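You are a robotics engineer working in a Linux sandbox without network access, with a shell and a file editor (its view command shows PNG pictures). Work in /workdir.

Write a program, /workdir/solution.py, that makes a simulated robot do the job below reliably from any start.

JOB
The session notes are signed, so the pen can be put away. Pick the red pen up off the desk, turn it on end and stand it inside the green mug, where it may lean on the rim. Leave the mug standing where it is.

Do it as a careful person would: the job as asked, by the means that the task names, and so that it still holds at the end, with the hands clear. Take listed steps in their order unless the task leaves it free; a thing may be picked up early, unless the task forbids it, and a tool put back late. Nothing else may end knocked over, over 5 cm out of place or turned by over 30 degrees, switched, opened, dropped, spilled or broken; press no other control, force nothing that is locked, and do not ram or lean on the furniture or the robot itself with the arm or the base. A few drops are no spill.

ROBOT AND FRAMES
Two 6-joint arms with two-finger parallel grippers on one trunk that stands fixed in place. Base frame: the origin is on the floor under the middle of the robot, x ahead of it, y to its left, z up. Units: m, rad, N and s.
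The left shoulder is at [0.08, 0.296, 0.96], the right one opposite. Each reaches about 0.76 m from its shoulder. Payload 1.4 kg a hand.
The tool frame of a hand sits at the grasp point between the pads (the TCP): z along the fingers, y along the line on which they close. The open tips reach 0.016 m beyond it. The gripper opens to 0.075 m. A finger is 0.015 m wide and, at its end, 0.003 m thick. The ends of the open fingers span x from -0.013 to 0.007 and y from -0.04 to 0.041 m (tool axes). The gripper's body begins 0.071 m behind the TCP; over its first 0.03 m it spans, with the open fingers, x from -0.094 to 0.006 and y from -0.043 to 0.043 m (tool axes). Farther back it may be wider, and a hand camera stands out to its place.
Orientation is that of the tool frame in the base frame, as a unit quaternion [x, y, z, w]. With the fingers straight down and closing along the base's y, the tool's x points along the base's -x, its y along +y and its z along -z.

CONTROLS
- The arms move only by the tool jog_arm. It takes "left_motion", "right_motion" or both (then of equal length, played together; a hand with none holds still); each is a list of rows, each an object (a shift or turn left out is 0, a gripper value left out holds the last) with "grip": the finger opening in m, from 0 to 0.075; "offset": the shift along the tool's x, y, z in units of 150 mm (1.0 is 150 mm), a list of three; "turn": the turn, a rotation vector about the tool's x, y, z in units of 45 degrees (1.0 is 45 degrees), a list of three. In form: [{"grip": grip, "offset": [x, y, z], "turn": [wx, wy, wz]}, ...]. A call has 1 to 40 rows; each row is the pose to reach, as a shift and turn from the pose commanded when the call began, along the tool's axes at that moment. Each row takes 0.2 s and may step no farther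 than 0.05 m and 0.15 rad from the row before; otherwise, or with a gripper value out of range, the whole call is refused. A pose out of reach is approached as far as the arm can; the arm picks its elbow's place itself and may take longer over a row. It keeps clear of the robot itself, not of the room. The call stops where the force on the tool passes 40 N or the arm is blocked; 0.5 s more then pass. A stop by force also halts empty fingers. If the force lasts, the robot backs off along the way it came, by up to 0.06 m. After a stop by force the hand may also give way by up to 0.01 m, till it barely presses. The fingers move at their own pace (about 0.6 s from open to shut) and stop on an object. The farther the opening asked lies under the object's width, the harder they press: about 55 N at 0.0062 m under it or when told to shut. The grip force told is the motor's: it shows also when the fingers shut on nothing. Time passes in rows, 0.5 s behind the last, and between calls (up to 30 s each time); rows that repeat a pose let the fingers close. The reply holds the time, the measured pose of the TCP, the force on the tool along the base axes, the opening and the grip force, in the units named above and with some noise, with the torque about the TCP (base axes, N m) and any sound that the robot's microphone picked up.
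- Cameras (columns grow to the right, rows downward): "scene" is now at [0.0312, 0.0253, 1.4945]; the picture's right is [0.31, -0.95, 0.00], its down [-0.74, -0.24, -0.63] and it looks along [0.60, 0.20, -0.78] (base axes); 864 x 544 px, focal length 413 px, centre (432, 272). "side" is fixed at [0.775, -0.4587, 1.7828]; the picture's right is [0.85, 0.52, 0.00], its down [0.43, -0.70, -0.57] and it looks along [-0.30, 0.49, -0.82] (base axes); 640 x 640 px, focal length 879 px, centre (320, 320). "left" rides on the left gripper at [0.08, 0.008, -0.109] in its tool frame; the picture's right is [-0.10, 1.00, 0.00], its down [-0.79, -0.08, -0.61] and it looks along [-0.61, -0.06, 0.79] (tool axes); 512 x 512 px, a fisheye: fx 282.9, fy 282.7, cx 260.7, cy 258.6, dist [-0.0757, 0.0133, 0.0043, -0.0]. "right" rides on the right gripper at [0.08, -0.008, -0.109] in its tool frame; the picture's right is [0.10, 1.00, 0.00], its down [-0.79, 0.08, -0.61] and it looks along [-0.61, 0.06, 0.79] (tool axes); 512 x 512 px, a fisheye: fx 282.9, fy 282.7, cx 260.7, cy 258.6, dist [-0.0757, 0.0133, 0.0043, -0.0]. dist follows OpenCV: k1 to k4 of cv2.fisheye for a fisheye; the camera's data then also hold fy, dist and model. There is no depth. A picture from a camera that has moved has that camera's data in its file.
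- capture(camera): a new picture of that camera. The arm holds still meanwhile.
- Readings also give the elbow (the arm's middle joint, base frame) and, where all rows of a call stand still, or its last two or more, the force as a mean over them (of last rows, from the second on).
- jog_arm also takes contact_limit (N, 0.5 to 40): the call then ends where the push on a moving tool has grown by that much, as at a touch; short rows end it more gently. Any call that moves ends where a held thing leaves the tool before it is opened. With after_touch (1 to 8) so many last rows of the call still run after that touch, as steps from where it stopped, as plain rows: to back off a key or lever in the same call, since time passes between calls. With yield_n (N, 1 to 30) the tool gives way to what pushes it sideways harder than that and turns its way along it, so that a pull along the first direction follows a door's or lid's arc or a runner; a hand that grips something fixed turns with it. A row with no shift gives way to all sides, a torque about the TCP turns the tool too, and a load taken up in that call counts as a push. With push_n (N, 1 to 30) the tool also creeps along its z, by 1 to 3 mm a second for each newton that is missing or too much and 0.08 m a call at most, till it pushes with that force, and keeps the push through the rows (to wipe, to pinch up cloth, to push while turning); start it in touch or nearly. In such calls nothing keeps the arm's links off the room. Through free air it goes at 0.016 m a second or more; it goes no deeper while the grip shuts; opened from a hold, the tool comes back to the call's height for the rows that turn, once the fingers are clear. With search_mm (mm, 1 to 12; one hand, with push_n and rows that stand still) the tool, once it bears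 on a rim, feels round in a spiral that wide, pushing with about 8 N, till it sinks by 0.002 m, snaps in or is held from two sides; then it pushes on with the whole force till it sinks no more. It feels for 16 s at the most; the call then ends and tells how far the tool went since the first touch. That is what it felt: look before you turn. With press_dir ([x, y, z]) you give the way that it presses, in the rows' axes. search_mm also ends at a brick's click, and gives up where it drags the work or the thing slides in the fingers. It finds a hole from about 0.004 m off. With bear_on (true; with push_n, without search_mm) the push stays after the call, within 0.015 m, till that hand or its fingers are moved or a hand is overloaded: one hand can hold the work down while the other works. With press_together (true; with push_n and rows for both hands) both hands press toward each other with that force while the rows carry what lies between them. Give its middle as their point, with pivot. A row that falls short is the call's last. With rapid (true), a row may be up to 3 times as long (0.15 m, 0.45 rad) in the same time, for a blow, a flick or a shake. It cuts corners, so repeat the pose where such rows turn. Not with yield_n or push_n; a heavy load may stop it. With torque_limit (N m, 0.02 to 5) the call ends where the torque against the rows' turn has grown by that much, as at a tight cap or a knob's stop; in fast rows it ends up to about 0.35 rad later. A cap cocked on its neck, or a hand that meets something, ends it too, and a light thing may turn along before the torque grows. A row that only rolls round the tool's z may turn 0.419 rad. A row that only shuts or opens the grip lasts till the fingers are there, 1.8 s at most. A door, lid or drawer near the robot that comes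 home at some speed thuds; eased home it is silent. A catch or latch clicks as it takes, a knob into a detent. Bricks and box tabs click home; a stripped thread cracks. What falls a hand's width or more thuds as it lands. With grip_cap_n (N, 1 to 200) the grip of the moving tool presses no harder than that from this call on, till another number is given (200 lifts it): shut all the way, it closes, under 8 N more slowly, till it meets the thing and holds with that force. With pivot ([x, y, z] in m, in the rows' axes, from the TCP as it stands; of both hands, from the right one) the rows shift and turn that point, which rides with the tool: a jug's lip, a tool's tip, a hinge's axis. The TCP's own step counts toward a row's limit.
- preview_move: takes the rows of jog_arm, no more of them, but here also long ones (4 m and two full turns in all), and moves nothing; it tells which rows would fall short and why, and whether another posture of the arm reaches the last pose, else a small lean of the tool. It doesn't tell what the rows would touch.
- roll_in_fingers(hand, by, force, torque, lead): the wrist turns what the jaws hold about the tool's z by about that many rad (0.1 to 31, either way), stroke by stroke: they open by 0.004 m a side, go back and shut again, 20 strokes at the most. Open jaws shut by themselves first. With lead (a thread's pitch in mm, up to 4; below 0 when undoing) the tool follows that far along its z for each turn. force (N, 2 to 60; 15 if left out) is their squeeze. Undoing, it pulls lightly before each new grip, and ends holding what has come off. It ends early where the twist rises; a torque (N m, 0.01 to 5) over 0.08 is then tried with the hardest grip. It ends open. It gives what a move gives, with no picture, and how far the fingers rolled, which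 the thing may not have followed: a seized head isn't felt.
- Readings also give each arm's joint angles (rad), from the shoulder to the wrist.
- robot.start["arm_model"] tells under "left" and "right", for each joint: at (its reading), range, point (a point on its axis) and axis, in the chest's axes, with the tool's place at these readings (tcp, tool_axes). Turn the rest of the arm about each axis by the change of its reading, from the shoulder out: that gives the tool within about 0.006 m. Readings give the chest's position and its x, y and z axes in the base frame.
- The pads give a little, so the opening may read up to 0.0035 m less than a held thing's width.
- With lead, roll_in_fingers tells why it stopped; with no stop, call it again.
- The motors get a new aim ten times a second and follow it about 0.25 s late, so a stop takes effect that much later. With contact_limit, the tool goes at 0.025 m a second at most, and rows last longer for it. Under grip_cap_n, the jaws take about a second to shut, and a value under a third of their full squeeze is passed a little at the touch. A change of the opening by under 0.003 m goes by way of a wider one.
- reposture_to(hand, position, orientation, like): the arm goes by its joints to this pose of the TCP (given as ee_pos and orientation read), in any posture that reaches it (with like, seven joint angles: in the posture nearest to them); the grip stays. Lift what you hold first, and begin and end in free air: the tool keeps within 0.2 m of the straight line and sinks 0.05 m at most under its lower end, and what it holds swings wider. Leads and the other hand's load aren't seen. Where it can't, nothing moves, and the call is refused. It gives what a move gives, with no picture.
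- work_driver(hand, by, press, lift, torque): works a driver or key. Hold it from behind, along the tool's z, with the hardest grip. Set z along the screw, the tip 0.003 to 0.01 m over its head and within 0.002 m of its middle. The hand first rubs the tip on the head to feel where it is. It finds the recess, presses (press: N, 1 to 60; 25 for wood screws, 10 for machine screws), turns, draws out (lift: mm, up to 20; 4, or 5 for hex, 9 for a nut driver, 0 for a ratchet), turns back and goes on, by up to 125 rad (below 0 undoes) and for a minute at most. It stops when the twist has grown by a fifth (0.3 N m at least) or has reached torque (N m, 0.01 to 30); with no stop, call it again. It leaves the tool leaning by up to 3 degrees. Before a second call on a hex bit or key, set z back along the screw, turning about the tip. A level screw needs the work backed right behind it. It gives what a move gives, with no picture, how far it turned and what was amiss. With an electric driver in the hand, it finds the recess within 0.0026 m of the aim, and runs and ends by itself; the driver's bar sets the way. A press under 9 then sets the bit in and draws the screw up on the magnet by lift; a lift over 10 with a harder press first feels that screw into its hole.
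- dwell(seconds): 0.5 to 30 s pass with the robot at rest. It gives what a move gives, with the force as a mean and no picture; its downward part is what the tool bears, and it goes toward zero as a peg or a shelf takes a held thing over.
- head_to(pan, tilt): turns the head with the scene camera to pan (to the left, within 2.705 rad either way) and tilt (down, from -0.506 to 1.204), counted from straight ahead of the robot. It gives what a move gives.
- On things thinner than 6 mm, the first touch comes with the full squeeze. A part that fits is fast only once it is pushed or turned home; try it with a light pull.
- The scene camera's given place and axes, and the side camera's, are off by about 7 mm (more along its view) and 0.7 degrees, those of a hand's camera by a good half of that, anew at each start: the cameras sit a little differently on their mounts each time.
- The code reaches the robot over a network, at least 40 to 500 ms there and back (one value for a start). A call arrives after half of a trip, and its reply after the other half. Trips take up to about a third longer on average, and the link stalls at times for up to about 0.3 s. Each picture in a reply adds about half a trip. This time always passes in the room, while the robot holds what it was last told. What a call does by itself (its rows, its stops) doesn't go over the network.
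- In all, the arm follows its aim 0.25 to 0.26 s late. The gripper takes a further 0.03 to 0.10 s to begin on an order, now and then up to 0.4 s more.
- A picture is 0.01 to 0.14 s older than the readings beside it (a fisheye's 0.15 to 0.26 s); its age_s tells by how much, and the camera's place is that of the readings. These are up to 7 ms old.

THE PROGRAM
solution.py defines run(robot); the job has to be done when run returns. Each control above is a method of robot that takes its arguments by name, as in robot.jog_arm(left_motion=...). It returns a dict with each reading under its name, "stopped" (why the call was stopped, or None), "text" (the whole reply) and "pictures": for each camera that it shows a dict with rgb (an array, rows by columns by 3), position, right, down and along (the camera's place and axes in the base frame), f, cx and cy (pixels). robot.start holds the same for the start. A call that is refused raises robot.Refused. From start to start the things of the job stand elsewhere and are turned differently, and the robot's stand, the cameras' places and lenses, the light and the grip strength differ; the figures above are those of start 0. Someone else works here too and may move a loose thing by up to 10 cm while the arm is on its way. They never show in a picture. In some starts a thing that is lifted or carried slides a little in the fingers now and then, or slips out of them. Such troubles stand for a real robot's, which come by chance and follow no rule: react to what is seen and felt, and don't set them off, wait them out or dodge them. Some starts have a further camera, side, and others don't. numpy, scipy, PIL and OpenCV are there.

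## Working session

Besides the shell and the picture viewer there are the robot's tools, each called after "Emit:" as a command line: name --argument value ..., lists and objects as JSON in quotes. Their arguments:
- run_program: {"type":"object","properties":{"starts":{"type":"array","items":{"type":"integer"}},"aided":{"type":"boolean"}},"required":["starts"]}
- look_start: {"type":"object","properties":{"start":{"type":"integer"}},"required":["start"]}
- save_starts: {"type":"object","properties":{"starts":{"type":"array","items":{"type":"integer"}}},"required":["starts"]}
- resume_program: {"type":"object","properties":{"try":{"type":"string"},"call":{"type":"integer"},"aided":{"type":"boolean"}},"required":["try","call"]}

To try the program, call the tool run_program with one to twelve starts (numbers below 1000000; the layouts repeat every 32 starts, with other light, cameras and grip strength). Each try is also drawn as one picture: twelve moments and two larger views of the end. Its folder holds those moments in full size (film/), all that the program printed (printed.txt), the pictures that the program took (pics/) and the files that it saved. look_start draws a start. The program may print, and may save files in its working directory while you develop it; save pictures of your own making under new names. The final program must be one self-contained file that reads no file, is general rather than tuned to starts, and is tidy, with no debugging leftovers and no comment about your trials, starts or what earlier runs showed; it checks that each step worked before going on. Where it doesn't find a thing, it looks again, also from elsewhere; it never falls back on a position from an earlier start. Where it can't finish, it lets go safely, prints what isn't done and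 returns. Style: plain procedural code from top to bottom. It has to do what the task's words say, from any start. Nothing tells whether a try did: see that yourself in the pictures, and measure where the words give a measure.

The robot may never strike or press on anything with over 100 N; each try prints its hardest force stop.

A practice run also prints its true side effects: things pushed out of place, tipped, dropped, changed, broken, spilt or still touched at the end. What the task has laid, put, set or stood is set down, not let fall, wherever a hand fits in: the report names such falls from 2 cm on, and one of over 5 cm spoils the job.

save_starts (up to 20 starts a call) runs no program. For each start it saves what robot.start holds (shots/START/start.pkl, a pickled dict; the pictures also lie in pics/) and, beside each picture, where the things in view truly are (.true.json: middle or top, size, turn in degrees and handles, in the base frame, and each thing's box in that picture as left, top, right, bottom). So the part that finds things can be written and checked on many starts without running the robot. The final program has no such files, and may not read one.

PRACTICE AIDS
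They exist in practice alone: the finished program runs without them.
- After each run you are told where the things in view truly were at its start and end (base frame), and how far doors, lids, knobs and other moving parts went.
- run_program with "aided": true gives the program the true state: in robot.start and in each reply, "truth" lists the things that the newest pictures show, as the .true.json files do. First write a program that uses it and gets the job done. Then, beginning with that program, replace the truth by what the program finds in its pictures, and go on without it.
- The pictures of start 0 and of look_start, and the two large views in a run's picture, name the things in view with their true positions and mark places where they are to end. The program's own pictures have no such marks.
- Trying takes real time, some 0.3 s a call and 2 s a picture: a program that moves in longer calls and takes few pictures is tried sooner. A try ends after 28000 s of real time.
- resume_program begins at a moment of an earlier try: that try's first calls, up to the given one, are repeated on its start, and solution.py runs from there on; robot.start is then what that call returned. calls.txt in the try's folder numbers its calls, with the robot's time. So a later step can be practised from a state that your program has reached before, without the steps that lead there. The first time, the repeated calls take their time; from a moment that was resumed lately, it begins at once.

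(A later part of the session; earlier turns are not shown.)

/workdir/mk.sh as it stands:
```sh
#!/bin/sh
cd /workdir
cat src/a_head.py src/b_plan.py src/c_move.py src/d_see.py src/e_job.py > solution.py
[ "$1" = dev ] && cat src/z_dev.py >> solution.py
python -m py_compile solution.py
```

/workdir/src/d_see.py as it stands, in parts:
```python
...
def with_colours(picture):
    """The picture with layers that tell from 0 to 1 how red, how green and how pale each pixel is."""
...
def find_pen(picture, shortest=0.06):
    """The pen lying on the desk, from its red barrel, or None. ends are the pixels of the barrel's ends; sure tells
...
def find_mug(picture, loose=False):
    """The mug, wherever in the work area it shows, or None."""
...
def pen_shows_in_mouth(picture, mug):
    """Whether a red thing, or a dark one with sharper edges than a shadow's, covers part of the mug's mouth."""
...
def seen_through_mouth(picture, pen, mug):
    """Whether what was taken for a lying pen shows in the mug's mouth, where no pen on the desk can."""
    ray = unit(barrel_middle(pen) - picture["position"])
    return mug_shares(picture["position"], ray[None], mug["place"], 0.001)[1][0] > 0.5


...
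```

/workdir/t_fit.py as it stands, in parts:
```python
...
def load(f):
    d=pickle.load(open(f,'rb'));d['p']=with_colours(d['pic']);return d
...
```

```bash
cd /workdir && cat src/e_job.py src/z_dev.py
```

```text
# ---------------------------------------------------------------- the job

def look(job, camera):
    picture = with_colours(job["robot"].capture(camera=camera)["pictures"][camera])
    return dict(picture, tool=tool_pose(job, camera)[0]) if camera in HANDS else picture


def views_of_desk(job):
    """Pictures of the desk: from the head, from the side camera if there is one, then from a hand on either side."""
    for camera in ("scene", "side"):
        if camera in job["robot"].start["pictures"]:
            yield look(job, camera)
    for (x, y), (hand, side) in itertools.product(((0.55, 0.12), (0.48, 0.32)), zip(HANDS, (1, -1))):
        axes = Rotation.from_euler("zy", [-90 * side, -33], degrees=True).as_matrix() @ FINGERS_DOWN
        travel(job, hand, (np.array([x, side * y, DESK + 0.24]), axes))
        picture = look(job, hand)
        park(job, hand)
        yield picture


def survey(job):
    """Clear the hands away and find the mug and the pen. Returns where the pen is, or None if one was not found."""
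    for hand in HANDS:
        park(job, hand)
    mug = pen = whereabouts = None
    for picture in views_of_desk(job):
        mug_here, pen_here = find_mug(picture), find_pen(picture)
        mug = mug or mug_here
        if pen_here and not (mug and seen_through_mouth(picture, pen_here, mug_here or mug)):
            pen = pen or pen_here
        if mug and pen:
            job.update(mug=mug, pen=pen, stood=False)
            return "on the desk"
        if mug_here and job["picked"] and pen_shows_in_mouth(picture, mug_here):
            whereabouts = "in the mug"
            if job["stood"]:
                break
    return whereabouts


def add_sighting(job, picture, seen, felt=None):
    """The pen in the frame of a hand's readings, from the newest of that hand's sightings. It keeps its way round,
    and also its place lengthwise unless the whole barrel shows."""
    pen = job["pen"]
    job["sightings"].append((picture, seen["ends"] if seen["way"] @ pen["way"] > 0 else seen["ends"][::-1]))
    job["misread"] = fit_misread(job["sightings"], felt)
    ends = barrel_ends(job["sightings"][-1], job["misread"]) + job["misread"][0] * UP
    way, middle = unit(ends[1] - ends[0]), ends.mean(0)
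    if np.linalg.norm(ends[1] - ends[0]) < 0.88 * BARREL_LENGTH:
        middle += (barrel_middle(pen) - middle) @ way * way
    return dict(pen, place=middle - BARREL_MIDDLE * way, way=way)


def correct_places(job, pen):
    """Take over a better reading of the pen's place. The mug keeps its place beside the pen."""
    off = barrel_middle(pen) - barrel_middle(job["pen"])
    job.update(pen=pen, mug=dict(job["mug"], place=job["mug"]["place"] + off))


def check_layout(job, hand):
    """Look at the pen and the mug from above. Returns whether they are still where they were taken to be."""
    picture = look(job, hand)
    seen = find_pen(picture, shortest=0.05)
    if not seen:
        return False
    job["sightings"] = []
    pen = add_sighting(job, picture, seen)
    if np.linalg.norm(pen["place"] - job["pen"]["place"]) > job["tolerance"] or pen["way"] @ job["pen"]["way"] < 0.96:
        return False
    evidence = np.sign(seen["way"] @ pen["way"]) * seen["sure"] + min(pen["sure"], 1.5)
    if evidence < 0:
        pen = dict(pen, place=pen["place"] + 2 * BARREL_MIDDLE * pen["way"], way=-pen["way"])
    correct_places(job, dict(pen, sure=abs(evidence)))
    mug = find_mug(corrected(picture, job["misread"]))
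    return (not mug or np.linalg.norm(mug["place"] - pen["place"]) > 0.2
            or np.linalg.norm(mug["place"] - job["mug"]["place"]) < job["tolerance"])


def hover_over_pen(job):
    """Bring a hand over the pen and correct the plan by that hand's camera. Returns the grasp, or None."""
    grasp = plan_grasp(job["pen"], job["mug"], job["hands"])
    job["hands"] = HANDS
    for _ in range(3):
        if not grasp:
            break
        hand, way = grasp["hand"], job["pen"]["way"]
        set_grip(job, hand, OPENING)
        if not (travel(job, hand, hover_pose(job["pen"], grasp)) and check_layout(job, hand)):
            job["tolerance"] += 0.01
            return None
        if way @ job["pen"]["way"] > 0 and grasp_leeway(job["pen"], job["mug"], grasp) > -0.02:
            return grasp
        grasp = plan_grasp(job["pen"], job["mug"], [hand])
        job["hands"] = HANDS if grasp else [other for other in HANDS if other != hand]
    return None


def follow_pen(job, hand, felt=None):
    """Correct the pen's place by a close picture. Returns whether it is taken to lie still where it did; once it
    has been seen from close by, the fingers may hide it."""
    picture, pen = look(job, hand), job["pen"]
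    seen = find_pen(corrected(picture, job["misread"]), shortest=0.04)
    if not seen:
        return len(job["sightings"]) > 1
    off = (barrel_middle(seen) - barrel_middle(pen)) * [1, 1, 0]
    if abs(seen["way"] @ pen["way"]) < 0.98 or abs(off @ np.cross(UP, pen["way"])) > 0.02 or abs(off @ pen["way"]) > 0.03:
        return False
    correct_places(job, add_sighting(job, picture, seen, felt))
    return True


def straddle_pen(job, grasp):
    """Set the open finger ends on the desk, one on each side of the pen. Returns whether the pen lies between them."""
    hand = grasp["hand"]
    for height, move in ((0.06, travel), (0.028, approach)):
        place, axes = grasp_pose(job["pen"], grasp)
        if not (move(job, hand, (place + height * UP, axes)) and follow_pen(job, hand)):
            return False
    for allowed in (0.005, 0.007, 0.01):
        place, axes = grasp_pose(job["pen"], grasp)
        if not approach(job, hand, (place + 0.022 * UP, axes), within=0.0025):
            break
        touch_down(job, hand, place, keep=0.002)
        touched = tool_pose(job, hand)[0]
        on_desk = place[2] - job["misread"][0] + 0.0015 + 0.6 * OPENING * abs(np.sin(grasp["cant"]))
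        if not follow_pen(job, hand, felt=touched[2] - on_desk):
            break
        if abs((grasp_pose(job["pen"], grasp)[0] - touched)[:2] @ axes[:2, 1]) < allowed:
            return True
        rise(job, hand, 0.022)
    return False


def pick_up(job, grasp):
    """Pinch the pen with the finger ends on the desk and lift it. Returns whether it is held."""
    hand = grasp["hand"]
    if not straddle_pen(job, grasp):
        return False
    set_grip(job, hand, 0.018)
    touch_down(job, hand, tool_pose(job, hand)[0], keep=0.002 + 0.006 * abs(np.sin(grasp["cant"])))
    set_grip(job, hand, 0.0)
    if not holds_pen(job, hand):
        return False
    job["picked"] = True
    return rise(job, hand, LIFT) and holds_pen(job, hand)


def pen_outline(grasp):
    return along_pen(grasp["slant"], grasp["hold"] + np.linspace(-PEN_HALF - 0.01, PEN_HALF + 0.01, 9))


def lay_down(job, grasp):
    """Lay the held pen where the grasp says or else back, or as near to that as is clear of the mug, and let go."""
    hand, pen = grasp["hand"], job["pen"]
    if "move" in grasp:
        grasp, pen = dict(grasp, skew=0.0), dict(place=pen["place"] + grasp["move"], way=grasp["new_way"])
    shifts = np.array([far * heading(a) for far in (0.0, 0.04, 0.08, 0.12) for a in np.radians(np.arange(-90, 91, 45))])
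    spots = dict(place=pen["place"] + shifts, way=np.tile(pen["way"], (len(shifts), 1)))
    room = np.minimum(grasp_leeway(spots, job["mug"], grasp), 3 * (gap_to_mug(pen_points(spots), job["mug"]) - 0.01))
    best = (np.minimum(room, 0.03) - 0.05 * np.linalg.norm(shifts, axis=1)).argmax()
    place, axes = grasp_pose(dict(pen, place=spots["place"][best]), grasp)
    travel(job, hand, (place + LIFT * UP, axes), pen_outline(grasp))
    if holds_pen(job, hand):
        approach(job, hand, (place + 0.022 * UP, axes))
        touch_down(job, hand, place, keep=0.0)
    set_grip(job, hand, OPENING)


def free_length(job, grasp, picture):
    """How far the held pen runs out from the pinch, or None if it is not seen to be held well enough."""
    barrel = barrel_in_hand(picture, tool_pose(job, grasp["hand"]), grasp["slant"])
    if not barrel:
        return None
    length = barrel[1] + PEN_HALF - max(grasp["end"] * np.array(BARREL))
    return length if abs(length - PEN_HALF - HOLD) < 0.022 else None


def face_mug(job, grasp, length):
    """Carry the pen, upright, to just short of the mug and measure the mug from there. Returns the hand's axes and
    the pen's free length, or None."""
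    hand, slant = grasp["hand"], grasp["slant"]
    for _ in range(4):
        axes, free, _ = best_insertion(hand, job["mug"], slant, length)
        goal = viewing_place(job["mug"], axes, slant, length), axes
        if free < -0.05 or not travel(job, hand, goal, pen_outline(grasp)):
            break
        picture = look(job, hand)
        length = free_length(job, grasp, picture)
        close_up = find_mug(picture, loose=True)
        mug = close_up or find_mug(look(job, "scene"))
        if not (length and mug):
            break
        if np.linalg.norm((mug["place"] - job["mug"]["place"])[:2]) > 0.035:
            job["mug"] = mug
        elif close_up:
            job["mug"] = dict(job["mug"], place=mug["place"])
            return axes, length
    return None


def enter_mug(job, grasp, axes, length):
    """Lower the pen into the mug in stages, checking each by the hand's camera. Returns whether it is inside."""
    hand, slant = grasp["hand"], grasp["slant"]
    for depth in (-HOVER, 0.02, 0.045):
        if not approach(job, hand, (insertion_place(job["mug"], axes, slant, length, depth), axes)):
            return False
        picture = look(job, hand)
        foot, shows, areas = fit_mug(picture, job["mug"]["place"], loose=True)
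        astray = np.linalg.norm((foot - job["mug"]["place"])[:2]) > 0.027
        if depth < 0:
            if areas[1] > 0.001 and (shows[1] < 0.6 or astray):
                return False
        elif shows[0] < 0.7 or astray:
            return False
        else:
            job["mug"] = dict(job["mug"], place=foot)
    return pen_enters_mug(picture, tool_pose(job, hand), slant, length, job["mug"])


def stand_in_mug(job, grasp):
    """Stand the held pen on the mug's floor, let go and draw the hand away. Returns whether that was done."""
    hand, slant = grasp["hand"], grasp["slant"]
    length = free_length(job, grasp, look(job, hand))
    for _ in range(3):
        faced = length and face_mug(job, grasp, length)
        if not faced:
            return False
        axes, length = faced
        inside = enter_mug(job, grasp, axes, length)
        floor = insertion_place(job["mug"], axes, slant, length, MUG_DEPTH)
        if inside and approach(job, hand, (floor + 0.02 * UP, axes)):
            touch_down(job, hand, floor, keep=0.001)
            set_grip(job, hand, OPENING)
            rise(job, hand, 0.07)
            job.update(stood=True, mug=dict(job["mug"], place=job["mug"]["place"] + 0.05 * UP))
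            return True
        over = insertion_place(job["mug"], axes, slant, length, -HOVER)
        rise(job, hand, max(over[2] - tool_pose(job, hand)[0][2], 0.0))
        if not holds_pen(job, hand):
            break
    return False


def handle_pen(job):
    """One round with the pen on the desk: into the mug with it, or else lay it down so that the next round can."""
    grasp = hover_over_pen(job)
    if not grasp:
        return
    hand = grasp["hand"]
    if pick_up(job, grasp) and "move" not in grasp and stand_in_mug(job, grasp):
        return
    if holds_pen(job, hand):
        lay_down(job, grasp)
    else:
        set_grip(job, hand, OPENING)


def run(robot):
    job = dict(robot=robot, picked=False, stood=False, hands=HANDS, tolerance=0.045,
               mug=dict(place=np.array([2.0, 0.0, DESK]), handles=[]))
    job["now"] = robot.head_to(pan=0.0, tilt=0.95)
    job["aim"] = {hand: tool_pose(job, hand) for hand in HANDS}
    whereabouts = survey(job) or survey(job)
    for _ in range(ROUNDS):
        if whereabouts != "on the desk":
            break
        handle_pen(job)
        whereabouts = survey(job) or survey(job)
    if whereabouts == "in the mug":
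        print("The pen stands in the mug.")
    elif whereabouts == "on the desk":
        print("Not done: the pen still lies on the desk; it could not be got into the mug.")
    else:
        print("Not done: the pen or the mug could not be found, so the pen is not known to stand in the mug.")


# ---- development wrapper
import pickle, sys, functools
np.set_printoptions(precision=3, suppress=True, linewidth=220)
_D = dict(n=0, stack=[], grasp=None, T={})
def _truth(r):
    T = {t['name']: t for t in r.get('truth', []) if 'centre' in t and t['name'] in ('pen', 'mug')}
    for t in r.get('truth', []):
        if t['name'] == 'mug' and 'top' in t and 'mug' not in T:
            T['mug'] = dict(centre=list(np.array(t['top']) + 0.019 * heading(np.radians(t['yaw']))), yaw=t['yaw'])
    return T
def _fmt(v):
        return '{' + ' '.join('%s=%s' % (k, round(np.degrees(x)) if k in ('slant', 'cant', 'skew') else len(x) if k == 'handles' else _fmt(x)) for k, x in v.items()) + '}'
    if isinstance(v, (tuple, list)): return '(' + ' '.join(_fmt(x) for x in v) + ')'
    if isinstance(v, np.ndarray): return 'R' if v.ndim == 2 else str(v)
    if isinstance(v, (float, np.floating)): return '%.4g' % v
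    return str(v)
def _say(*a): print('  ' * len(_D['stack']), *a)
def look(job, camera):
    r = job['robot'].capture(camera=camera); _D['n'] += 1; T = _truth(r)
    tag = _D['stack'][-1] if _D['stack'] else 'x'
    pickle.dump(dict(pic=r['pictures'][camera], truth=T, state={k: v for k, v in job['now'].items() if k not in ('truth', 'text', 'pictures')}, tag=tag, cam=camera, grasp=_D['grasp'], mug=job['mug'], pen=job.get('pen')),
                open('c%03d_%s_%s.pkl' % (_D['n'], camera, tag), 'wb'))
    s = ''
    if 'pen' in T: s += ' TRUE pen %s yaw %s tilt %s z %s' % (T['pen']['centre'], T['pen']['yaw'], T['pen'].get('tilt'), T['pen'].get('foot_top_z'))
    if 'mug' in T: s += ' mug %s' % (np.array(T['mug']['centre']) - 0.019 * heading(np.radians(T['mug']['yaw'])))[:2]
    _say('LOOK', _D['n'], camera, s)
    picture = with_colours(r['pictures'][camera])
    return dict(picture, tool=tool_pose(job, camera)[0]) if camera in HANDS else picture
def _wrap(name, stage=False):
    f = globals()[name]
    def g(*a, **k):
        if name == 'pick_up': _D['grasp'] = a[1]
        if stage: _say('>', name); _D['stack'].append(name)
        r = f(*a, **k)
        if stage: _D['stack'].pop()
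        extra = ''
        if name in ('touch_down', 'set_grip', 'travel', 'rise', 'approach'):
            job, h = a[0], a[1]; p = tool_pose(job, h)[0]; n = job['now']
            extra = '%s at %s aim %s F %s w %s' % (h, p, ((job['aim'][h][0] - p) * 1000).round(), n[h + '_contact_force'], n[h + '_grip_width'])
            if name == 'touch_down': extra += ' off %s above nominal %.1f' % (((p - a[2])[:2] * 1000).round(), (p[2] - a[2][2]) * 1000)
            if name == 'approach' and r: return r
        if name == 'fit_mug' and _D['stack'][-1] != 'enter_mug': return r
        _say('<' if stage else '-', name, _fmt(r), extra)
        return r
    globals()[name] = g
for _n in 'survey hover_over_pen pick_up lay_down face_mug enter_mug stand_in_mug'.split(): _wrap(_n, True)
for _n in 'check_layout fit_misread add_sighting follow_pen find_pen find_mug fit_mug pen_shows_in_mouth plan_grasp barrel_in_hand free_length pen_enters_mug touch_down set_grip travel rise approach'.split(): _wrap(_n)
_jog = jog
def jog(job, hand, *a, **k):
    r = _jog(job, hand, *a, **k)
    if not r: _say('STOP', hand, job['now']['stopped'], tool_pose(job, hand)[0], job['now'][hand + '_contact_force'])
    return r
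_run = run
def run(robot):
    out = sys.stdout; sys.stdout = open('log.txt', 'w', buffering=1)
    try: _run(robot)
    finally:
        sys.stdout = out
    print(open('log.txt').read().splitlines()[-1], 'rounds', open('log.txt').read().count('> hover_over_pen'))
```

```bash
cd /workdir && cat t_see.py summ.py t_end.py; ls; ls runs | tail -30
```

```text
import time,sys,pickle,json
exec(open('src/a_head.py').read()+open('src/d_see.py').read())
from kin import truth
np.set_printoptions(precision=2,suppress=True,linewidth=200)
cam=sys.argv[1]
for i in range(32):
    p,yaw,m,a=truth(i)
    pic=with_colours(pickle.load(open(f'shots/{i}/start.pkl','rb'))['pictures'][cam])
    t0=time.time();pen=find_pen(pic);mug=find_mug(pic);t1=time.time()-t0
    s='%2d '%i
    if pen:
        ok=pen['way']@heading(yaw);w=pen['way']*np.sign(ok)
        e=(pen['place']+np.mean(BARREL)*(pen['way']-w)-p)*1000
        s+='pen %4.0f %4.0f yaw %4.1f %s sure %.1f len %.0f th %4.1f'%(e[0],e[1],np.degrees(np.cross(heading(yaw),w)[2]),'ok ' if ok>0 else 'BAD',pen['sure'],pen['length']*1000,pen['thickness']*1000)
    else: s+='%-50s'%'no pen'
    if mug:
        e=(mug['place'][:2]-m)*1000;d=np.degrees((mug['handles']-a+np.pi)%(2*np.pi)-np.pi)
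        s+=' | mug %4.0f %4.0f shows %.2f %.2f handles %d off %.0f'%(*e,*mug['shows'],len(d),abs(d).min())
    print(s)
print(t1)
import sys,re,glob
for d in sys.argv[1:]:
    L=open(d+'/log.txt').read().splitlines();s=d[5:]+': '
    for l in L:
        t=l.strip()
        if t.startswith('- plan_grasp'):
            m=re.search(r'hand=(.)\w+ end=(\S+) slant=(\S+) cant=(\S+) skew=(\S+) hold=([^ }]+)',t);s+='[%s%s] '%(' '.join(m.groups()) if m else 'NONE',' LAY' if 'move=' in t else '')
        elif t.startswith('STOP'): s+='STOP(%s) '%t[5:75]
        elif t.startswith('- touch_down'): s+='t%s%s '%(t[13],t.split()[-1])
        elif t.startswith('- free_length'): s+='L%s '%t.split()[2]
        elif t.startswith('- pen_shows'): s+='m%s '%t.split()[2][0]
        elif t.startswith('- follow_pen False'): s+='lost '
        elif t.startswith('<') and t.split()[2] in('False','None') and t.split()[1]!='lay_down': s+='FAIL:%s '%t.split()[1]
        elif t.startswith('- find_mug None') : s+='nomug '
        elif t.startswith(('- travel False','- approach False','- rise False')): s+=t[2:16]+' '
    print(s,'=>',L[-1][:28])
import sys,glob,re
for d in sys.argv[1:]:
    L=open(d+'/log.txt').read().splitlines()
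    out=[]
    for k,l in enumerate(L):
        if '< enter_mug True' in l:
            j=next(j for j in range(k,len(L)) if 'touch_down' in L[j] or j==len(L)-1)
            prev=[x for x in L[:k] if 'LOOK' in x][-1]
            m=re.search(r'pen \[(.*?)\].*tilt (\S+) z \[(.*?)\] mug \[(.*?)\]',prev)
            if m:
                p=[float(x) for x in m[1].split(',')];g=[float(x) for x in m[4].split()]
                out.append('off %.0f %.0f low %s'%((p[0]-g[0])*1e3,(p[1]-g[1])*1e3,m[3].split(',')[0]))
            out.append(re.sub(r' +',' ',L[j].strip())[13:])
            out.append(re.sub(r' +',' ',L[j+1].strip())[15:70])
    print(d[5:],' | '.join(out))
__pycache__
camu.py
feas.py
feas2.py
kin.py
lib0.py
mc1.txt
mc2.txt
mk.sh
mont.py
pics
runs
shots
solution.py
src
src_v1
src_v2
start0
summ.py
t24.py
t_ba.py
t_col.py
t_dbg.py
t_dbg2.py
t_end.py
t_f.py
t_fit.py
t_hand.py
t_in.py
t_loop.py
t_mc.py
t_opt.py
t_plan.py
t_see.py
t_stroke.py
008_start4
008_start7
009_start10
009_start11
009_start12
009_start13
009_start24
009_start6
009_start8
009_start9
010_start14
010_start15
010_start16
010_start17
010_start18
010_start19
010_start20
010_start21
010_start6
010_start8
011_start22
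011_start25
011_start26
011_start27
011_start28
011_start29
011_start30
011_start31
011_start45
011_start56
```

```bash
cd /workdir && sed -i "s/ len %.0f th %4.1f'%(e\[0\],e\[1\],np.degrees(np.cross(heading(yaw),w)\[2\]),'ok ' if ok>0 else 'BAD',pen\['sure'\],pen\['length'\]\*1000,pen\['thickness'\]\*1000)/'%(e[0],e[1],np.degrees(np.cross(heading(yaw),w)[2]),'ok ' if ok>0 else 'BAD',pen['sure'])/; s/    pic=with_colours(pickle.load(open(f'shots\/{i}\/start.pkl','rb'))\['pictures'\]\[cam\])/    P=pickle.load(open(f'shots\/{i}\/start.pkl','rb'))['pictures']\n    if cam not in P: continue\n    pic=with_colours(P[cam])/" t_see.py && timeout 280 python t_see.py scene; timeout 280 python t_see.py side
```

```text
 0 pen    0   -2 yaw -6.3 ok  sure 1.1 | mug    1   -5 shows 0.95 0.99 handles 6 off 58
 1 pen   23   19 yaw  1.9 ok  sure 0.3 | mug   20   16 shows 0.95 0.99 handles 2 off 0
 2 pen    2   -3 yaw -3.7 ok  sure 1.3 | mug   -2   -4 shows 0.90 0.99 handles 2 off 145
 3 pen   -8   -6 yaw -2.7 ok  sure 0.7 | mug  -10   -8 shows 0.95 0.99 handles 2 off 5
 4 pen    4  -10 yaw -2.3 ok  sure 2.0 | mug    6  -13 shows 0.77 0.75 handles 7 off 4
 5 pen   -4    1 yaw  0.0 ok  sure 0.4
 6 pen    8   11 yaw -3.6 ok  sure 2.0 | mug    5    5 shows 0.88 0.94 handles 3 off 11
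 7 pen   10    2 yaw -0.3 ok  sure 0.3 | mug    8    0 shows 0.94 0.94 handles 2 off 5
 8 pen    4    3 yaw -0.3 BAD sure 0.0
 9 pen    4  -11 yaw -0.1 ok  sure 0.5
10 pen    7    1 yaw -1.1 ok  sure 0.8 | mug    3   -5 shows 0.90 1.00 handles 6 off 47
11 pen   -4   -8 yaw -0.6 ok  sure 1.7 | mug   -3  -11 shows 0.85 0.93 handles 2 off 10
12 pen    2    5 yaw -0.2 ok  sure 1.2
13 pen   -4   12 yaw -3.4 ok  sure 0.4
14 pen    6    2 yaw -1.0 ok  sure 2.1 | mug   11   -4 shows 0.93 0.99 handles 4 off 71
15 pen    4   -7 yaw  0.5 ok  sure 1.6 | mug    4   -8 shows 0.91 0.83 handles 2 off 6
16 pen    4   -4 yaw  0.5 ok  sure 0.5 | mug    4   -3 shows 0.90 1.00 handles 1 off 1
17 pen    3   18 yaw  1.0 ok  sure 0.2 | mug    6   16 shows 0.96 0.99 handles 3 off 7
18 pen   12   -9 yaw  0.6 ok  sure 0.6
19 pen    7   -7 yaw  1.2 ok  sure 2.2 | mug   12   -6 shows 0.93 0.99 handles 7 off 6
20 pen   14   -4 yaw -0.2 ok  sure 0.7
21 pen    1    6 yaw -3.0 ok  sure 0.7 | mug   -3    7 shows 0.95 0.82 handles 1 off 2
22 pen   12    0 yaw -1.2 ok  sure 2.8 | mug   18    0 shows 0.96 0.99 handles 3 off 5
23 pen   11   13 yaw  0.9 ok  sure 1.2
24 pen   -2    1 yaw -0.1 ok  sure 0.3 | mug   -1   -3 shows 0.93 0.99 handles 5 off 4
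25 pen    7    3 yaw -0.5 ok  sure 0.9 | mug    4    2 shows 0.95 0.99 handles 1 off 4
26 pen   -2    2 yaw  0.0 ok  sure 0.3
27 pen    5   -4 yaw -1.5 ok  sure 2.2 | mug    7   -1 shows 0.95 0.96 handles 3 off 82
28 pen    9    4 yaw -0.0 ok  sure 1.5
29 pen   20  -10 yaw -2.9 ok  sure 0.1
30 pen   19    3 yaw -1.8 ok  sure 0.7 | mug   21    5 shows 0.96 0.99 handles 4 off 3
31 pen    3    9 yaw -0.5 ok  sure 1.0 | mug    0    8 shows 0.77 0.81 handles 4 off 1
0.11215496063232422
 0 pen    1    4 yaw -0.2 ok  sure 2.4 | mug    0    3 shows 0.89 0.99 handles 1 off 2
 1 pen    2   -3 yaw  0.1 ok  sure 3.6 | mug   -2   -6 shows 0.94 0.98 handles 1 off 0
 2 pen   -5    2 yaw  0.4 ok  sure 4.0 | mug   -6    1 shows 0.87 0.86 handles 1 off 5
 3 pen    6   -9 yaw  1.5 ok  sure 5.0 | mug    3  -11 shows 0.89 0.81 handles 1 off 5
 4 pen   -7    2 yaw  1.3 ok  sure 2.8 | mug   -4   -1 shows 0.90 0.99 handles 2 off 4
 5 pen   -1    2 yaw -2.0 ok  sure 2.5 | mug    1   -1 shows 0.86 0.99 handles 1 off 3
 6 pen   -9    1 yaw  1.4 ok  sure 2.6 | mug  -12   -4 shows 0.93 0.75 handles 1 off 56
 7 pen  -20    6 yaw -1.8 ok  sure 1.0 | mug  -19   -1 shows 0.93 0.83 handles 3 off 5
 8 pen   -2   -2 yaw -0.4 ok  sure 2.5 | mug   -8  -11 shows 0.95 0.99 handles 9 off 7
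 9 pen   -7    6 yaw -2.6 ok  sure 3.4 | mug   -5    3 shows 0.90 0.65 handles 2 off 7
10 pen   -3    1 yaw -0.8 ok  sure 2.2 | mug   -2    0 shows 0.87 0.89 handles 1 off 2
11 pen   -3    4 yaw -2.0 ok  sure 4.6 | mug   -5    2 shows 0.91 0.77 handles 2 off 5
12 pen   -8   -7 yaw -1.1 ok  sure 2.8 | mug   -9   -9 shows 0.95 0.91 handles 1 off 4
13 pen    4  -14 yaw  0.2 ok  sure 1.6 | mug   -0  -19 shows 0.96 0.99 handles 2 off 1
14 pen   -7  -10 yaw -0.9 ok  sure 0.7 | mug   -9  -14 shows 0.93 0.93 handles 3 off 4
15 pen    5   -1 yaw -2.9 ok  sure 3.7 | mug    4   -3 shows 0.87 0.88 handles 2 off 6
16 pen   -8    2 yaw -1.3 ok  sure 3.1 | mug   -9   -1 shows 0.94 0.99 handles 2 off 1
17 pen   -1    9 yaw -0.8 ok  sure 3.1 | mug   -3    6 shows 0.83 0.93 handles 2 off 7
18 pen   -7   -2 yaw -0.1 ok  sure 2.7 | mug   -6   -1 shows 0.93 0.94 handles 2 off 5
19 pen   -1   -5 yaw -1.3 ok  sure 2.2 | mug   -1   -6 shows 0.78 0.81 handles 2 off 6
20 pen    7    0 yaw  0.2 ok  sure 2.5 | mug    7   -3 shows 0.94 0.93 handles 1 off 0
21 pen   -2    2 yaw  0.5 ok  sure 3.7 | mug   -6    3 shows 0.83 0.65 handles 1 off 2
22 pen  -11    2 yaw -0.1 ok  sure 2.5 | mug   -7    4 shows 0.83 0.80 handles 2 off 5
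23 pen    0    1 yaw -1.2 ok  sure 1.8 | mug   -5   -1 shows 0.93 0.96 handles 5 off 5
24 pen    5    1 yaw  0.7 ok  sure 2.6 | mug    9   -2 shows 0.95 0.94 handles 2 off 4
25 pen   -8    5 yaw  0.6 ok  sure 3.7 | mug   -8   -1 shows 0.96 0.99 handles 2 off 4
26 pen    4    2 yaw -1.9 ok  sure 1.6 | mug    3    1 shows 0.91 0.83 handles 2 off 5
27 pen    2   -3 yaw -3.5 ok  sure 1.9 | mug   -1   -4 shows 0.94 0.88 handles 1 off 8
28 pen   -5   -2 yaw -0.0 ok  sure 1.7 | mug   -2   -3 shows 0.79 0.98 handles 2 off 4
29 pen  -20   -5 yaw -0.5 ok  sure 1.1 | mug  -22   -9 shows 0.95 0.96 handles 1 off 6
30 pen    1    9 yaw  0.6 ok  sure 3.6 | mug   -1    7 shows 0.90 0.84 handles 2 off 3
31 pen   18    7 yaw  0.5 ok  sure 0.3 | mug   16    6 shows 0.96 0.99 handles 1 off 1
0.1732470989227295
```

```bash
cd /workdir && cat > t_surv.py <<'E'
import glob,pickle,sys
exec(open('src/a_head.py').read()+open('src/d_see.py').read())
np.set_printoptions(precision=3,suppress=True,linewidth=200)
n=0
for f in sorted(sum([glob.glob(a+'/c*_survey.pkl') for a in sys.argv[1:]],[])):
    d=pickle.load(open(f,'rb'));pic=with_colours(d['pic']);T=d['truth']
    pen=find_pen(pic);mug=find_mug(pic);n+=1
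    if 'pen' not in T: print(f,'no truth',bool(pen),bool(mug));continue
    c=np.array(T['pen']['centre']);lying=c[2]<0.78
    thru=bool(pen and mug and seen_through_mouth(pic,pen,mug))
    inm=bool(mug and pen_shows_in_mouth(pic,mug))
    if lying:
        if not pen or thru or np.linalg.norm((pen['place']-c)[:2])>0.045 or not mug or inm: print(f,'LYING',pen and (pen['place']-c),thru,bool(mug),inm)
    else:
        if (pen and not thru) or not inm: print(f,'INMUG',pen,thru,bool(mug),inm)
print(n)
E
timeout 560 python t_surv.py runs/009* runs/010* runs/011*
```

```text
runs/009_start6/c103_scene_survey.pkl LYING [ 0.005  0.045 -0.   ] False True False
104
```

```bash
cd /workdir && ./mk.sh dev
```

```text
(no output)
```

Emit:
run_program --starts '[26,31,56,29,58,63,25,13]' --aided true

```text
start 26: the program ran to its end; ended at 369 s after 257 calls; force stops 3, the hardest at 40 N; side effects: none; picture: runs/012_start26/film.png
truly, at the start (base frame, m): pen middle [0.514, 0.034, 0.765], turned 37.0 degrees; sticky notes middle [0.45, 0.31, 0.765], turned -78.0 degrees; mug middle [0.662, -0.186, 0.807], turned 175.0 degrees; headphone plug middle [0.652, 0.31, 0.767], turned -90.0 degrees
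truly, at the end (base frame, m): pen middle [0.68, -0.197, 0.825], turned 87.0 degrees; sticky notes middle [0.45, 0.31, 0.765], turned -78.0 degrees; headphone lead middle [0.535, 0.492, 0.765]; headphone plug middle [0.652, 0.31, 0.767], turned -90.0 degrees
truly, parts that move: control key slides from 0 (shut) to 1 (open) mm: -0 at the start, -0 to -0 on the way, -0 at the end; fn key slides from 0 (shut) to 1 (open) mm: -0 at the start, -0 to -0 on the way, -0 at the end; alt key slides from 0 (shut) to 1 (open) mm: -0 at the start, -0 to -0 on the way, -0 at the end; shift key slides from 0 (shut) to 1 (open) mm: -0 at the start, -0 to -0 on the way, -0 at the end; letter z key slides from 0 (shut) to 1 (open) mm: -0 at the start, -0 to -0 on the way, -0 at the end; caps key slides from 0 (shut) to 1 (open) mm: -0 at the start, -0 to -0 on the way, -0 at the end; letter x key slides from 0 (shut) to 1 (open) mm: -0 at the start, -0 to -0 on the way, -0 at the end; letter a key slides from 0 (shut) to 1 (open) mm: -0 at the start, -0 to -0 on the way, -0 at the end
The pen stands in the mug. rounds 8

start 31: the program ran to its end; ended at 177 s after 120 calls; force stops 0; side effects: none; picture: runs/012_start31/film.png
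truly, at the start (base frame, m): pen middle [0.607, 0.026, 0.765], turned -26.0 degrees; mug top [0.611, -0.113, 0.767], turned -179.0 degrees; mug middle [0.593, -0.113, 0.807], turned -179.0 degrees; sticky notes middle [0.45, 0.36, 0.765], turned -78.0 degrees
truly, at the end (base frame, m): pen middle [0.614, -0.139, 0.837], turned 80.0 degrees; mug top [0.611, -0.113, 0.767], turned -179.0 degrees; sticky notes middle [0.45, 0.36, 0.765], turned -78.0 degrees; headphone lead middle [0.535, 0.542, 0.765]; headphone plug middle [0.652, 0.36, 0.767], turned -90.0 degrees
truly, parts that move: control key slides from 0 (shut) to 1 (open) mm: -0 at the start, -0 to -0 on the way, -0 at the end; fn key slides from 0 (shut) to 1 (open) mm: -0 at the start, -0 to -0 on the way, -0 at the end; shift key slides from 0 (shut) to 1 (open) mm: -0 at the start, -0 to -0 on the way, -0 at the end; alt key slides from 0 (shut) to 1 (open) mm: -0 at the start, -0 to -0 on the way, -0 at the end; caps key slides from 0 (shut) to 1 (open) mm: -0 at the start, -0 to -0 on the way, -0 at the end; letter z key slides from 0 (shut) to 1 (open) mm: -0 at the start, -0 to -0 on the way, -0 at the end; letter x key slides from 0 (shut) to 1 (open) mm: -0 at the start, -0 to -0 on the way, -0 at the end; letter a key slides from 0 (shut) to 1 (open) mm: -0 at the start, -0 to -0 on the way, -0 at the end
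The pen stands in the mug. rounds 3

start 56: the program ran to its end; ended at 137 s after 94 calls; force stops 0; side effects: none; picture: runs/012_start56/film.png
truly, at the start (base frame, m): pen middle [0.623, -0.003, 0.765], turned 20.0 degrees; mug top [0.582, -0.102, 0.767], turned -26.0 degrees; sticky notes middle [0.45, 0.36, 0.765], turned -78.0 degrees; mug middle [0.598, -0.11, 0.807], turned -26.0 degrees; headphone lead middle [0.535, 0.542, 0.765]; headphone plug middle [0.652, 0.36, 0.767], turned -90.0 degrees
truly, at the end (base frame, m): pen middle [0.575, -0.098, 0.825], turned -39.0 degrees; mug top [0.582, -0.102, 0.767], turned -26.0 degrees; sticky notes middle [0.45, 0.36, 0.765], turned -78.0 degrees; headphone lead middle [0.535, 0.542, 0.765]; headphone plug middle [0.652, 0.36, 0.767], turned -90.0 degrees
truly, parts that move: control key slides from 0 (shut) to 1 (open) mm: -0 at the start, -0 to -0 on the way, -0 at the end; fn key slides from 0 (shut) to 1 (open) mm: -0 at the start, -0 to -0 on the way, -0 at the end; alt key slides from 0 (shut) to 1 (open) mm: -0 at the start, -0 to -0 on the way, -0 at the end; shift key slides from 0 (shut) to 1 (open) mm: -0 at the start, -0 to -0 on the way, -0 at the end; letter z key slides from 0 (shut) to 1 (open) mm: -0 at the start, -0 to -0 on the way, -0 at the end; caps key slides from 0 (shut) to 1 (open) mm: -0 at the start, -0 to -0 on the way, -0 at the end; letter x key slides from 0 (shut) to 1 (open) mm: -0 at the start, -0 to -0 on the way, -0 at the end; letter c key slides from 0 (shut) to 1 (open) mm: -0 at the start, -0 to -0 on the way, -0 at the end
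The pen stands in the mug. rounds 2

start 29: the program ran to its end; ended at 159 s after 104 calls; force stops 0; side effects: none; picture: runs/012_start29/film.png
truly, at the start (base frame, m): pen middle [0.546, 0.012, 0.765], turned -160.0 degrees; mug top [0.634, -0.185, 0.767], turned -174.0 degrees; sticky notes middle [0.45, 0.36, 0.765], turned -78.0 degrees; mug middle [0.616, -0.187, 0.807], turned -174.0 degrees; headphone lead middle [0.535, 0.542, 0.765]; headphone plug middle [0.652, 0.36, 0.767], turned -90.0 degrees
truly, at the end (base frame, m): pen middle [0.613, -0.188, 0.833], turned -173.0 degrees; mug top [0.634, -0.185, 0.767], turned -174.0 degrees; sticky notes middle [0.45, 0.36, 0.765], turned -78.0 degrees; headphone lead middle [0.535, 0.542, 0.765]; headphone plug middle [0.652, 0.36, 0.767], turned -90.0 degrees
truly, parts that move: control key slides from 0 (shut) to 1 (open) mm: -0 at the start, -0 to -0 on the way, -0 at the end; fn key slides from 0 (shut) to 1 (open) mm: -0 at the start, -0 to -0 on the way, -0 at the end; alt key slides from 0 (shut) to 1 (open) mm: -0 at the start, -0 to -0 on the way, -0 at the end; shift key slides from 0 (shut) to 1 (open) mm: -0 at the start, -0 to -0 on the way, -0 at the end; letter z key slides from 0 (shut) to 1 (open) mm: -0 at the start, -0 to -0 on the way, -0 at the end; letter x key slides from 0 (shut) to 1 (open) mm: -0 at the start, -0 to -0 on the way, -0 at the end; caps key slides from 0 (shut) to 1 (open) mm: -0 at the start, -0 to -0 on the way, -0 at the end; letter c key slides from 0 (shut) to 1 (open) mm: -0 at the start, -0 to -0 on the way, -0 at the end
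The pen stands in the mug. rounds 2

start 58: the program ran to its end; ended at 140 s after 109 calls; force stops 0; side effects: none; picture: runs/012_start58/film.png
truly, at the start (base frame, m): pen middle [0.514, 0.034, 0.765], turned 37.0 degrees; mug top [0.68, -0.188, 0.767], turned 175.0 degrees; sticky notes middle [0.45, 0.31, 0.765], turned -78.0 degrees; mug middle [0.662, -0.186, 0.807], turned 175.0 degrees; headphone lead middle [0.535, 0.492, 0.765]
truly, at the end (base frame, m): pen middle [0.676, -0.195, 0.825], turned 62.0 degrees; mug top [0.68, -0.188, 0.767], turned 175.0 degrees; sticky notes middle [0.45, 0.31, 0.765], turned -78.0 degrees; headphone lead middle [0.535, 0.492, 0.765]
truly, parts that move: control key slides from 0 (shut) to 1 (open) mm: -0 at the start, -0 to -0 on the way, -0 at the end; fn key slides from 0 (shut) to 1 (open) mm: -0 at the start, -0 to -0 on the way, -0 at the end; alt key slides from 0 (shut) to 1 (open) mm: -0 at the start, -0 to -0 on the way, -0 at the end; shift key slides from 0 (shut) to 1 (open) mm: -0 at the start, -0 to -0 on the way, -0 at the end; letter z key slides from 0 (shut) to 1 (open) mm: -0 at the start, -0 to -0 on the way, -0 at the end; letter x key slides from 0 (shut) to 1 (open) mm: -0 at the start, -0 to -0 on the way, -0 at the end; caps key slides from 0 (shut) to 1 (open) mm: -0 at the start, -0 to -0 on the way, -0 at the end; letter c key slides from 0 (shut) to 1 (open) mm: -0 at the start, -0 to -0 on the way, -0 at the end
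The pen stands in the mug. rounds 2

start 63: the program ran to its end; ended at 179 s after 138 calls; force stops 0; side effects: none; picture: runs/012_start63/film.png
truly, at the start (base frame, m): pen middle [0.607, 0.026, 0.765], turned -26.0 degrees; mug top [0.611, -0.113, 0.767], turned -179.0 degrees; mug middle [0.593, -0.113, 0.807], turned -179.0 degrees; sticky notes middle [0.45, 0.36, 0.765], turned -78.0 degrees
truly, at the end (base frame, m): pen middle [0.617, -0.137, 0.836], turned 102.0 degrees; mug top [0.611, -0.113, 0.767], turned -179.0 degrees; sticky notes middle [0.45, 0.36, 0.765], turned -78.0 degrees; headphone lead middle [0.535, 0.542, 0.765]; headphone plug middle [0.652, 0.36, 0.767], turned -90.0 degrees
truly, parts that move: control key slides from 0 (shut) to 1 (open) mm: -0 at the start, -0 to -0 on the way, -0 at the end; fn key slides from 0 (shut) to 1 (open) mm: -0 at the start, -0 to -0 on the way, -0 at the end; shift key slides from 0 (shut) to 1 (open) mm: -0 at the start, -0 to -0 on the way, -0 at the end; alt key slides from 0 (shut) to 1 (open) mm: -0 at the start, -0 to -0 on the way, -0 at the end; letter z key slides from 0 (shut) to 1 (open) mm: -0 at the start, -0 to -0 on the way, -0 at the end; caps key slides from 0 (shut) to 1 (open) mm: -0 at the start, -0 to -0 on the way, -0 at the end; letter x key slides from 0 (shut) to 1 (open) mm: -0 at the start, -0 to -0 on the way, -0 at the end; letter a key slides from 0 (shut) to 1 (open) mm: -0 at the start, -0 to -0 on the way, -0 at the end
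The pen stands in the mug. rounds 4

start 25: the program ran to its end; ended at 214 s after 147 calls; force stops 0; side effects: none; picture: runs/012_start25/film.png
truly, at the start (base frame, m): pen middle [0.496, 0.026, 0.765], turned 4.0 degrees; mug top [0.44, -0.101, 0.767], turned -56.0 degrees; mug middle [0.45, -0.116, 0.807], turned -56.0 degrees; sticky notes middle [0.4, 0.31, 0.765], turned -78.0 degrees; headphone plug middle [0.602, 0.31, 0.767], turned -90.0 degrees; headphone lead middle [0.485, 0.492, 0.765]; space bar middle [0.734, -0.224, 0.767], slid to -0.0 (shut 0.0, open 0.001)
truly, at the end (base frame, m): pen middle [0.433, -0.125, 0.834], turned 79.0 degrees; mug top [0.44, -0.101, 0.767], turned -56.0 degrees; sticky notes middle [0.407, 0.311, 0.765], turned -77.0 degrees; headphone lead middle [0.485, 0.492, 0.765]; headphone plug middle [0.602, 0.31, 0.767], turned -90.0 degrees; mug middle [0.45, -0.116, 0.807], turned -56.0 degrees; wired headphones middle [0.717, 0.51, 0.794], turned -90.0 degrees
truly, parts that move: space bar slides from 0 (shut) to 1 (open) mm: -0 at the start, -0 to -0 on the way, -0 at the end; control key slides from 0 (shut) to 1 (open) mm: -0 at the start, -0 to -0 on the way, -0 at the end; fn key slides from 0 (shut) to 1 (open) mm: -0 at the start, -0 to -0 on the way, -0 at the end; shift key slides from 0 (shut) to 1 (open) mm: -0 at the start, -0 to -0 on the way, -0 at the end; alt key slides from 0 (shut) to 1 (open) mm: -0 at the start, -0 to -0 on the way, -0 at the end; caps key slides from 0 (shut) to 1 (open) mm: -0 at the start, -0 to -0 on the way, -0 at the end; tab key slides from 0 (shut) to 1 (open) mm: -0 at the start, -0 to -0 on the way, -0 at the end; escape key slides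 from 0 (shut) to 1 (open) mm: -0 at the start, -0 to -0 on the way, -0 at the end
The pen stands in the mug. rounds 4

start 13: the program ran to its end; ended at 137 s after 98 calls; force stops 0; side effects: none; picture: runs/012_start13/film.png
truly, at the start (base frame, m): pen middle [0.512, 0.156, 0.765], turned -130.0 degrees; mug top [0.652, -0.214, 0.767], turned -44.0 degrees; sticky notes middle [0.45, 0.36, 0.765], turned -78.0 degrees; headphone lead middle [0.535, 0.542, 0.765]; mug middle [0.665, -0.227, 0.807], turned -44.0 degrees; headphone plug middle [0.652, 0.36, 0.767], turned -90.0 degrees
truly, at the end (base frame, m): pen middle [0.645, -0.218, 0.826], turned -153.0 degrees; mug top [0.652, -0.214, 0.767], turned -44.0 degrees; sticky notes middle [0.45, 0.36, 0.765], turned -78.0 degrees; headphone lead middle [0.535, 0.542, 0.765]; headphone plug middle [0.652, 0.36, 0.767], turned -90.0 degrees
truly, parts that move: control key slides from 0 (shut) to 1 (open) mm: -0 at the start, -0 to -0 on the way, -0 at the end; fn key slides from 0 (shut) to 1 (open) mm: -0 at the start, -0 to -0 on the way, -0 at the end; shift key slides from 0 (shut) to 1 (open) mm: -0 at the start, -0 to -0 on the way, -0 at the end; alt key slides from 0 (shut) to 1 (open) mm: -0 at the start, -0 to -0 on the way, -0 at the end; letter z key slides from 0 (shut) to 1 (open) mm: -0 at the start, -0 to -0 on the way, -0 at the end; caps key slides from 0 (shut) to 1 (open) mm: -0 at the start, -0 to -0 on the way, -0 at the end; letter x key slides from 0 (shut) to 1 (open) mm: -0 at the start, -0 to -0 on the way, -0 at the end; letter c key slides from 0 (shut) to 1 (open) mm: -0 at the start, -0 to -0 on the way, -0 at the end
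The pen stands in the mug. rounds 2
```

```bash
cd /workdir && python summ.py runs/012*
```

```text
012_start13: [r -1 51 0 0 0.04 LAY] nomug tT1.6 tT0.4 tT-2.1 [r -1 -70 6 0 0.043] nomug tT7.3 tT-0.4 L0.106 L0.106 tT1.9 mT  => The pen stands in the mug.
012_start25: [l 1 65 6 0 -0.04 LAY] tT-1.1 tT0.2 tT-1.1 [r 1 -58 -6 0 0.043] lost FAIL:pick_up [l 1 77 0 0 0 LAY] tT-3.7 tT0.0 tT-2.0 [l 1 -58 0 0 0.043] tT-3.1 tT-0.5 L0.122 L0.12 tT-3.0 mT  => The pen stands in the mug.
012_start26: [r 1 65 0 0 0 LAY] STOP(right stopped in row 2 (right hand): the force on the tool passed its ) approach False travel False r FAIL:pick_up STOP(right stopped in row 3 (right hand): the force on the tool passed its ) approach False rise False rig [r 1 77 0 0 0 LAY] tT20.0 tT-2.7 FAIL:pick_up [r 1 77 0 0 0 LAY] tT22.6 tT3.9 FAIL:pick_up [r 1 77 0 0 0 LAY] tT19.3 tT-0.2 FAIL:pick_up [r 1 77 0 0 0 LAY] tT22.7 tT0.2 FAIL:pick_up [r 1 77 0 0 0 LAY] tT8.9 tT0.3 tT4.4 [r 1 -64 0 0 0.043] tT18.3 tT-1.1 FAIL:pick_up [r -1 -64 0 0 0.043] [r 1 -64 0 0 0.043] tT21.7 tT-11.8 L0.11 L0.11 tT-0.3 mT  => The pen stands in the mug.
012_start29: [l -1 51 6 0 0 LAY] tT4.5 tT-1.5 tT0.9 [r -1 -58 -6 0 0.043] tT2.6 tT0.0 L0.113 L0.111 tT-3.5 mT  => The pen stands in the mug.
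012_start31: [l 1 51 0 0 0 LAY] lost FAIL:pick_up [l 1 51 0 0 0 LAY] tT3.4 tT-0.4 tT6.6 [l 1 -70 -6 0 0.043] nomug tT11.0 tT-0.1 L0.119 L0.119 tT0.4 mT  => The pen stands in the mug.
012_start56: [l 1 51 12 -15 0 LAY] tT6.3 tT-2.0 tT6.3 [l 1 -58 6 0 0.043] nomug tT9.1 tT-1.2 L0.108 L0.107 tT-4.5 mT  => The pen stands in the mug.
012_start58: [r 1 65 0 0 0.04 LAY] tT12.9 tT-6.4 tT-4.7 [r 1 -58 0 0 0.043] tT10.0 tT-0.1 L0.109 L0.11 tT1.2 mT  => The pen stands in the mug.
012_start63: [l 1 51 0 0 0 LAY] tT7.3 tT-0.3 tT9.4 [l 1 -64 0 0 0.043] lost FAIL:pick_up [l 1 -64 -6 0 0.043] nomug tT9.3 tT-1.0 STOP(left stopped in row 4 (left hand): the held thing left the tool; the c) approach False rise False lef FAIL:pick_up [l 1 -70 -6 0 0.043] nomug tT11.1 tT-1.0 L0.116 L0.116 tT-0.5 mT  => The pen stands in the mug.
```

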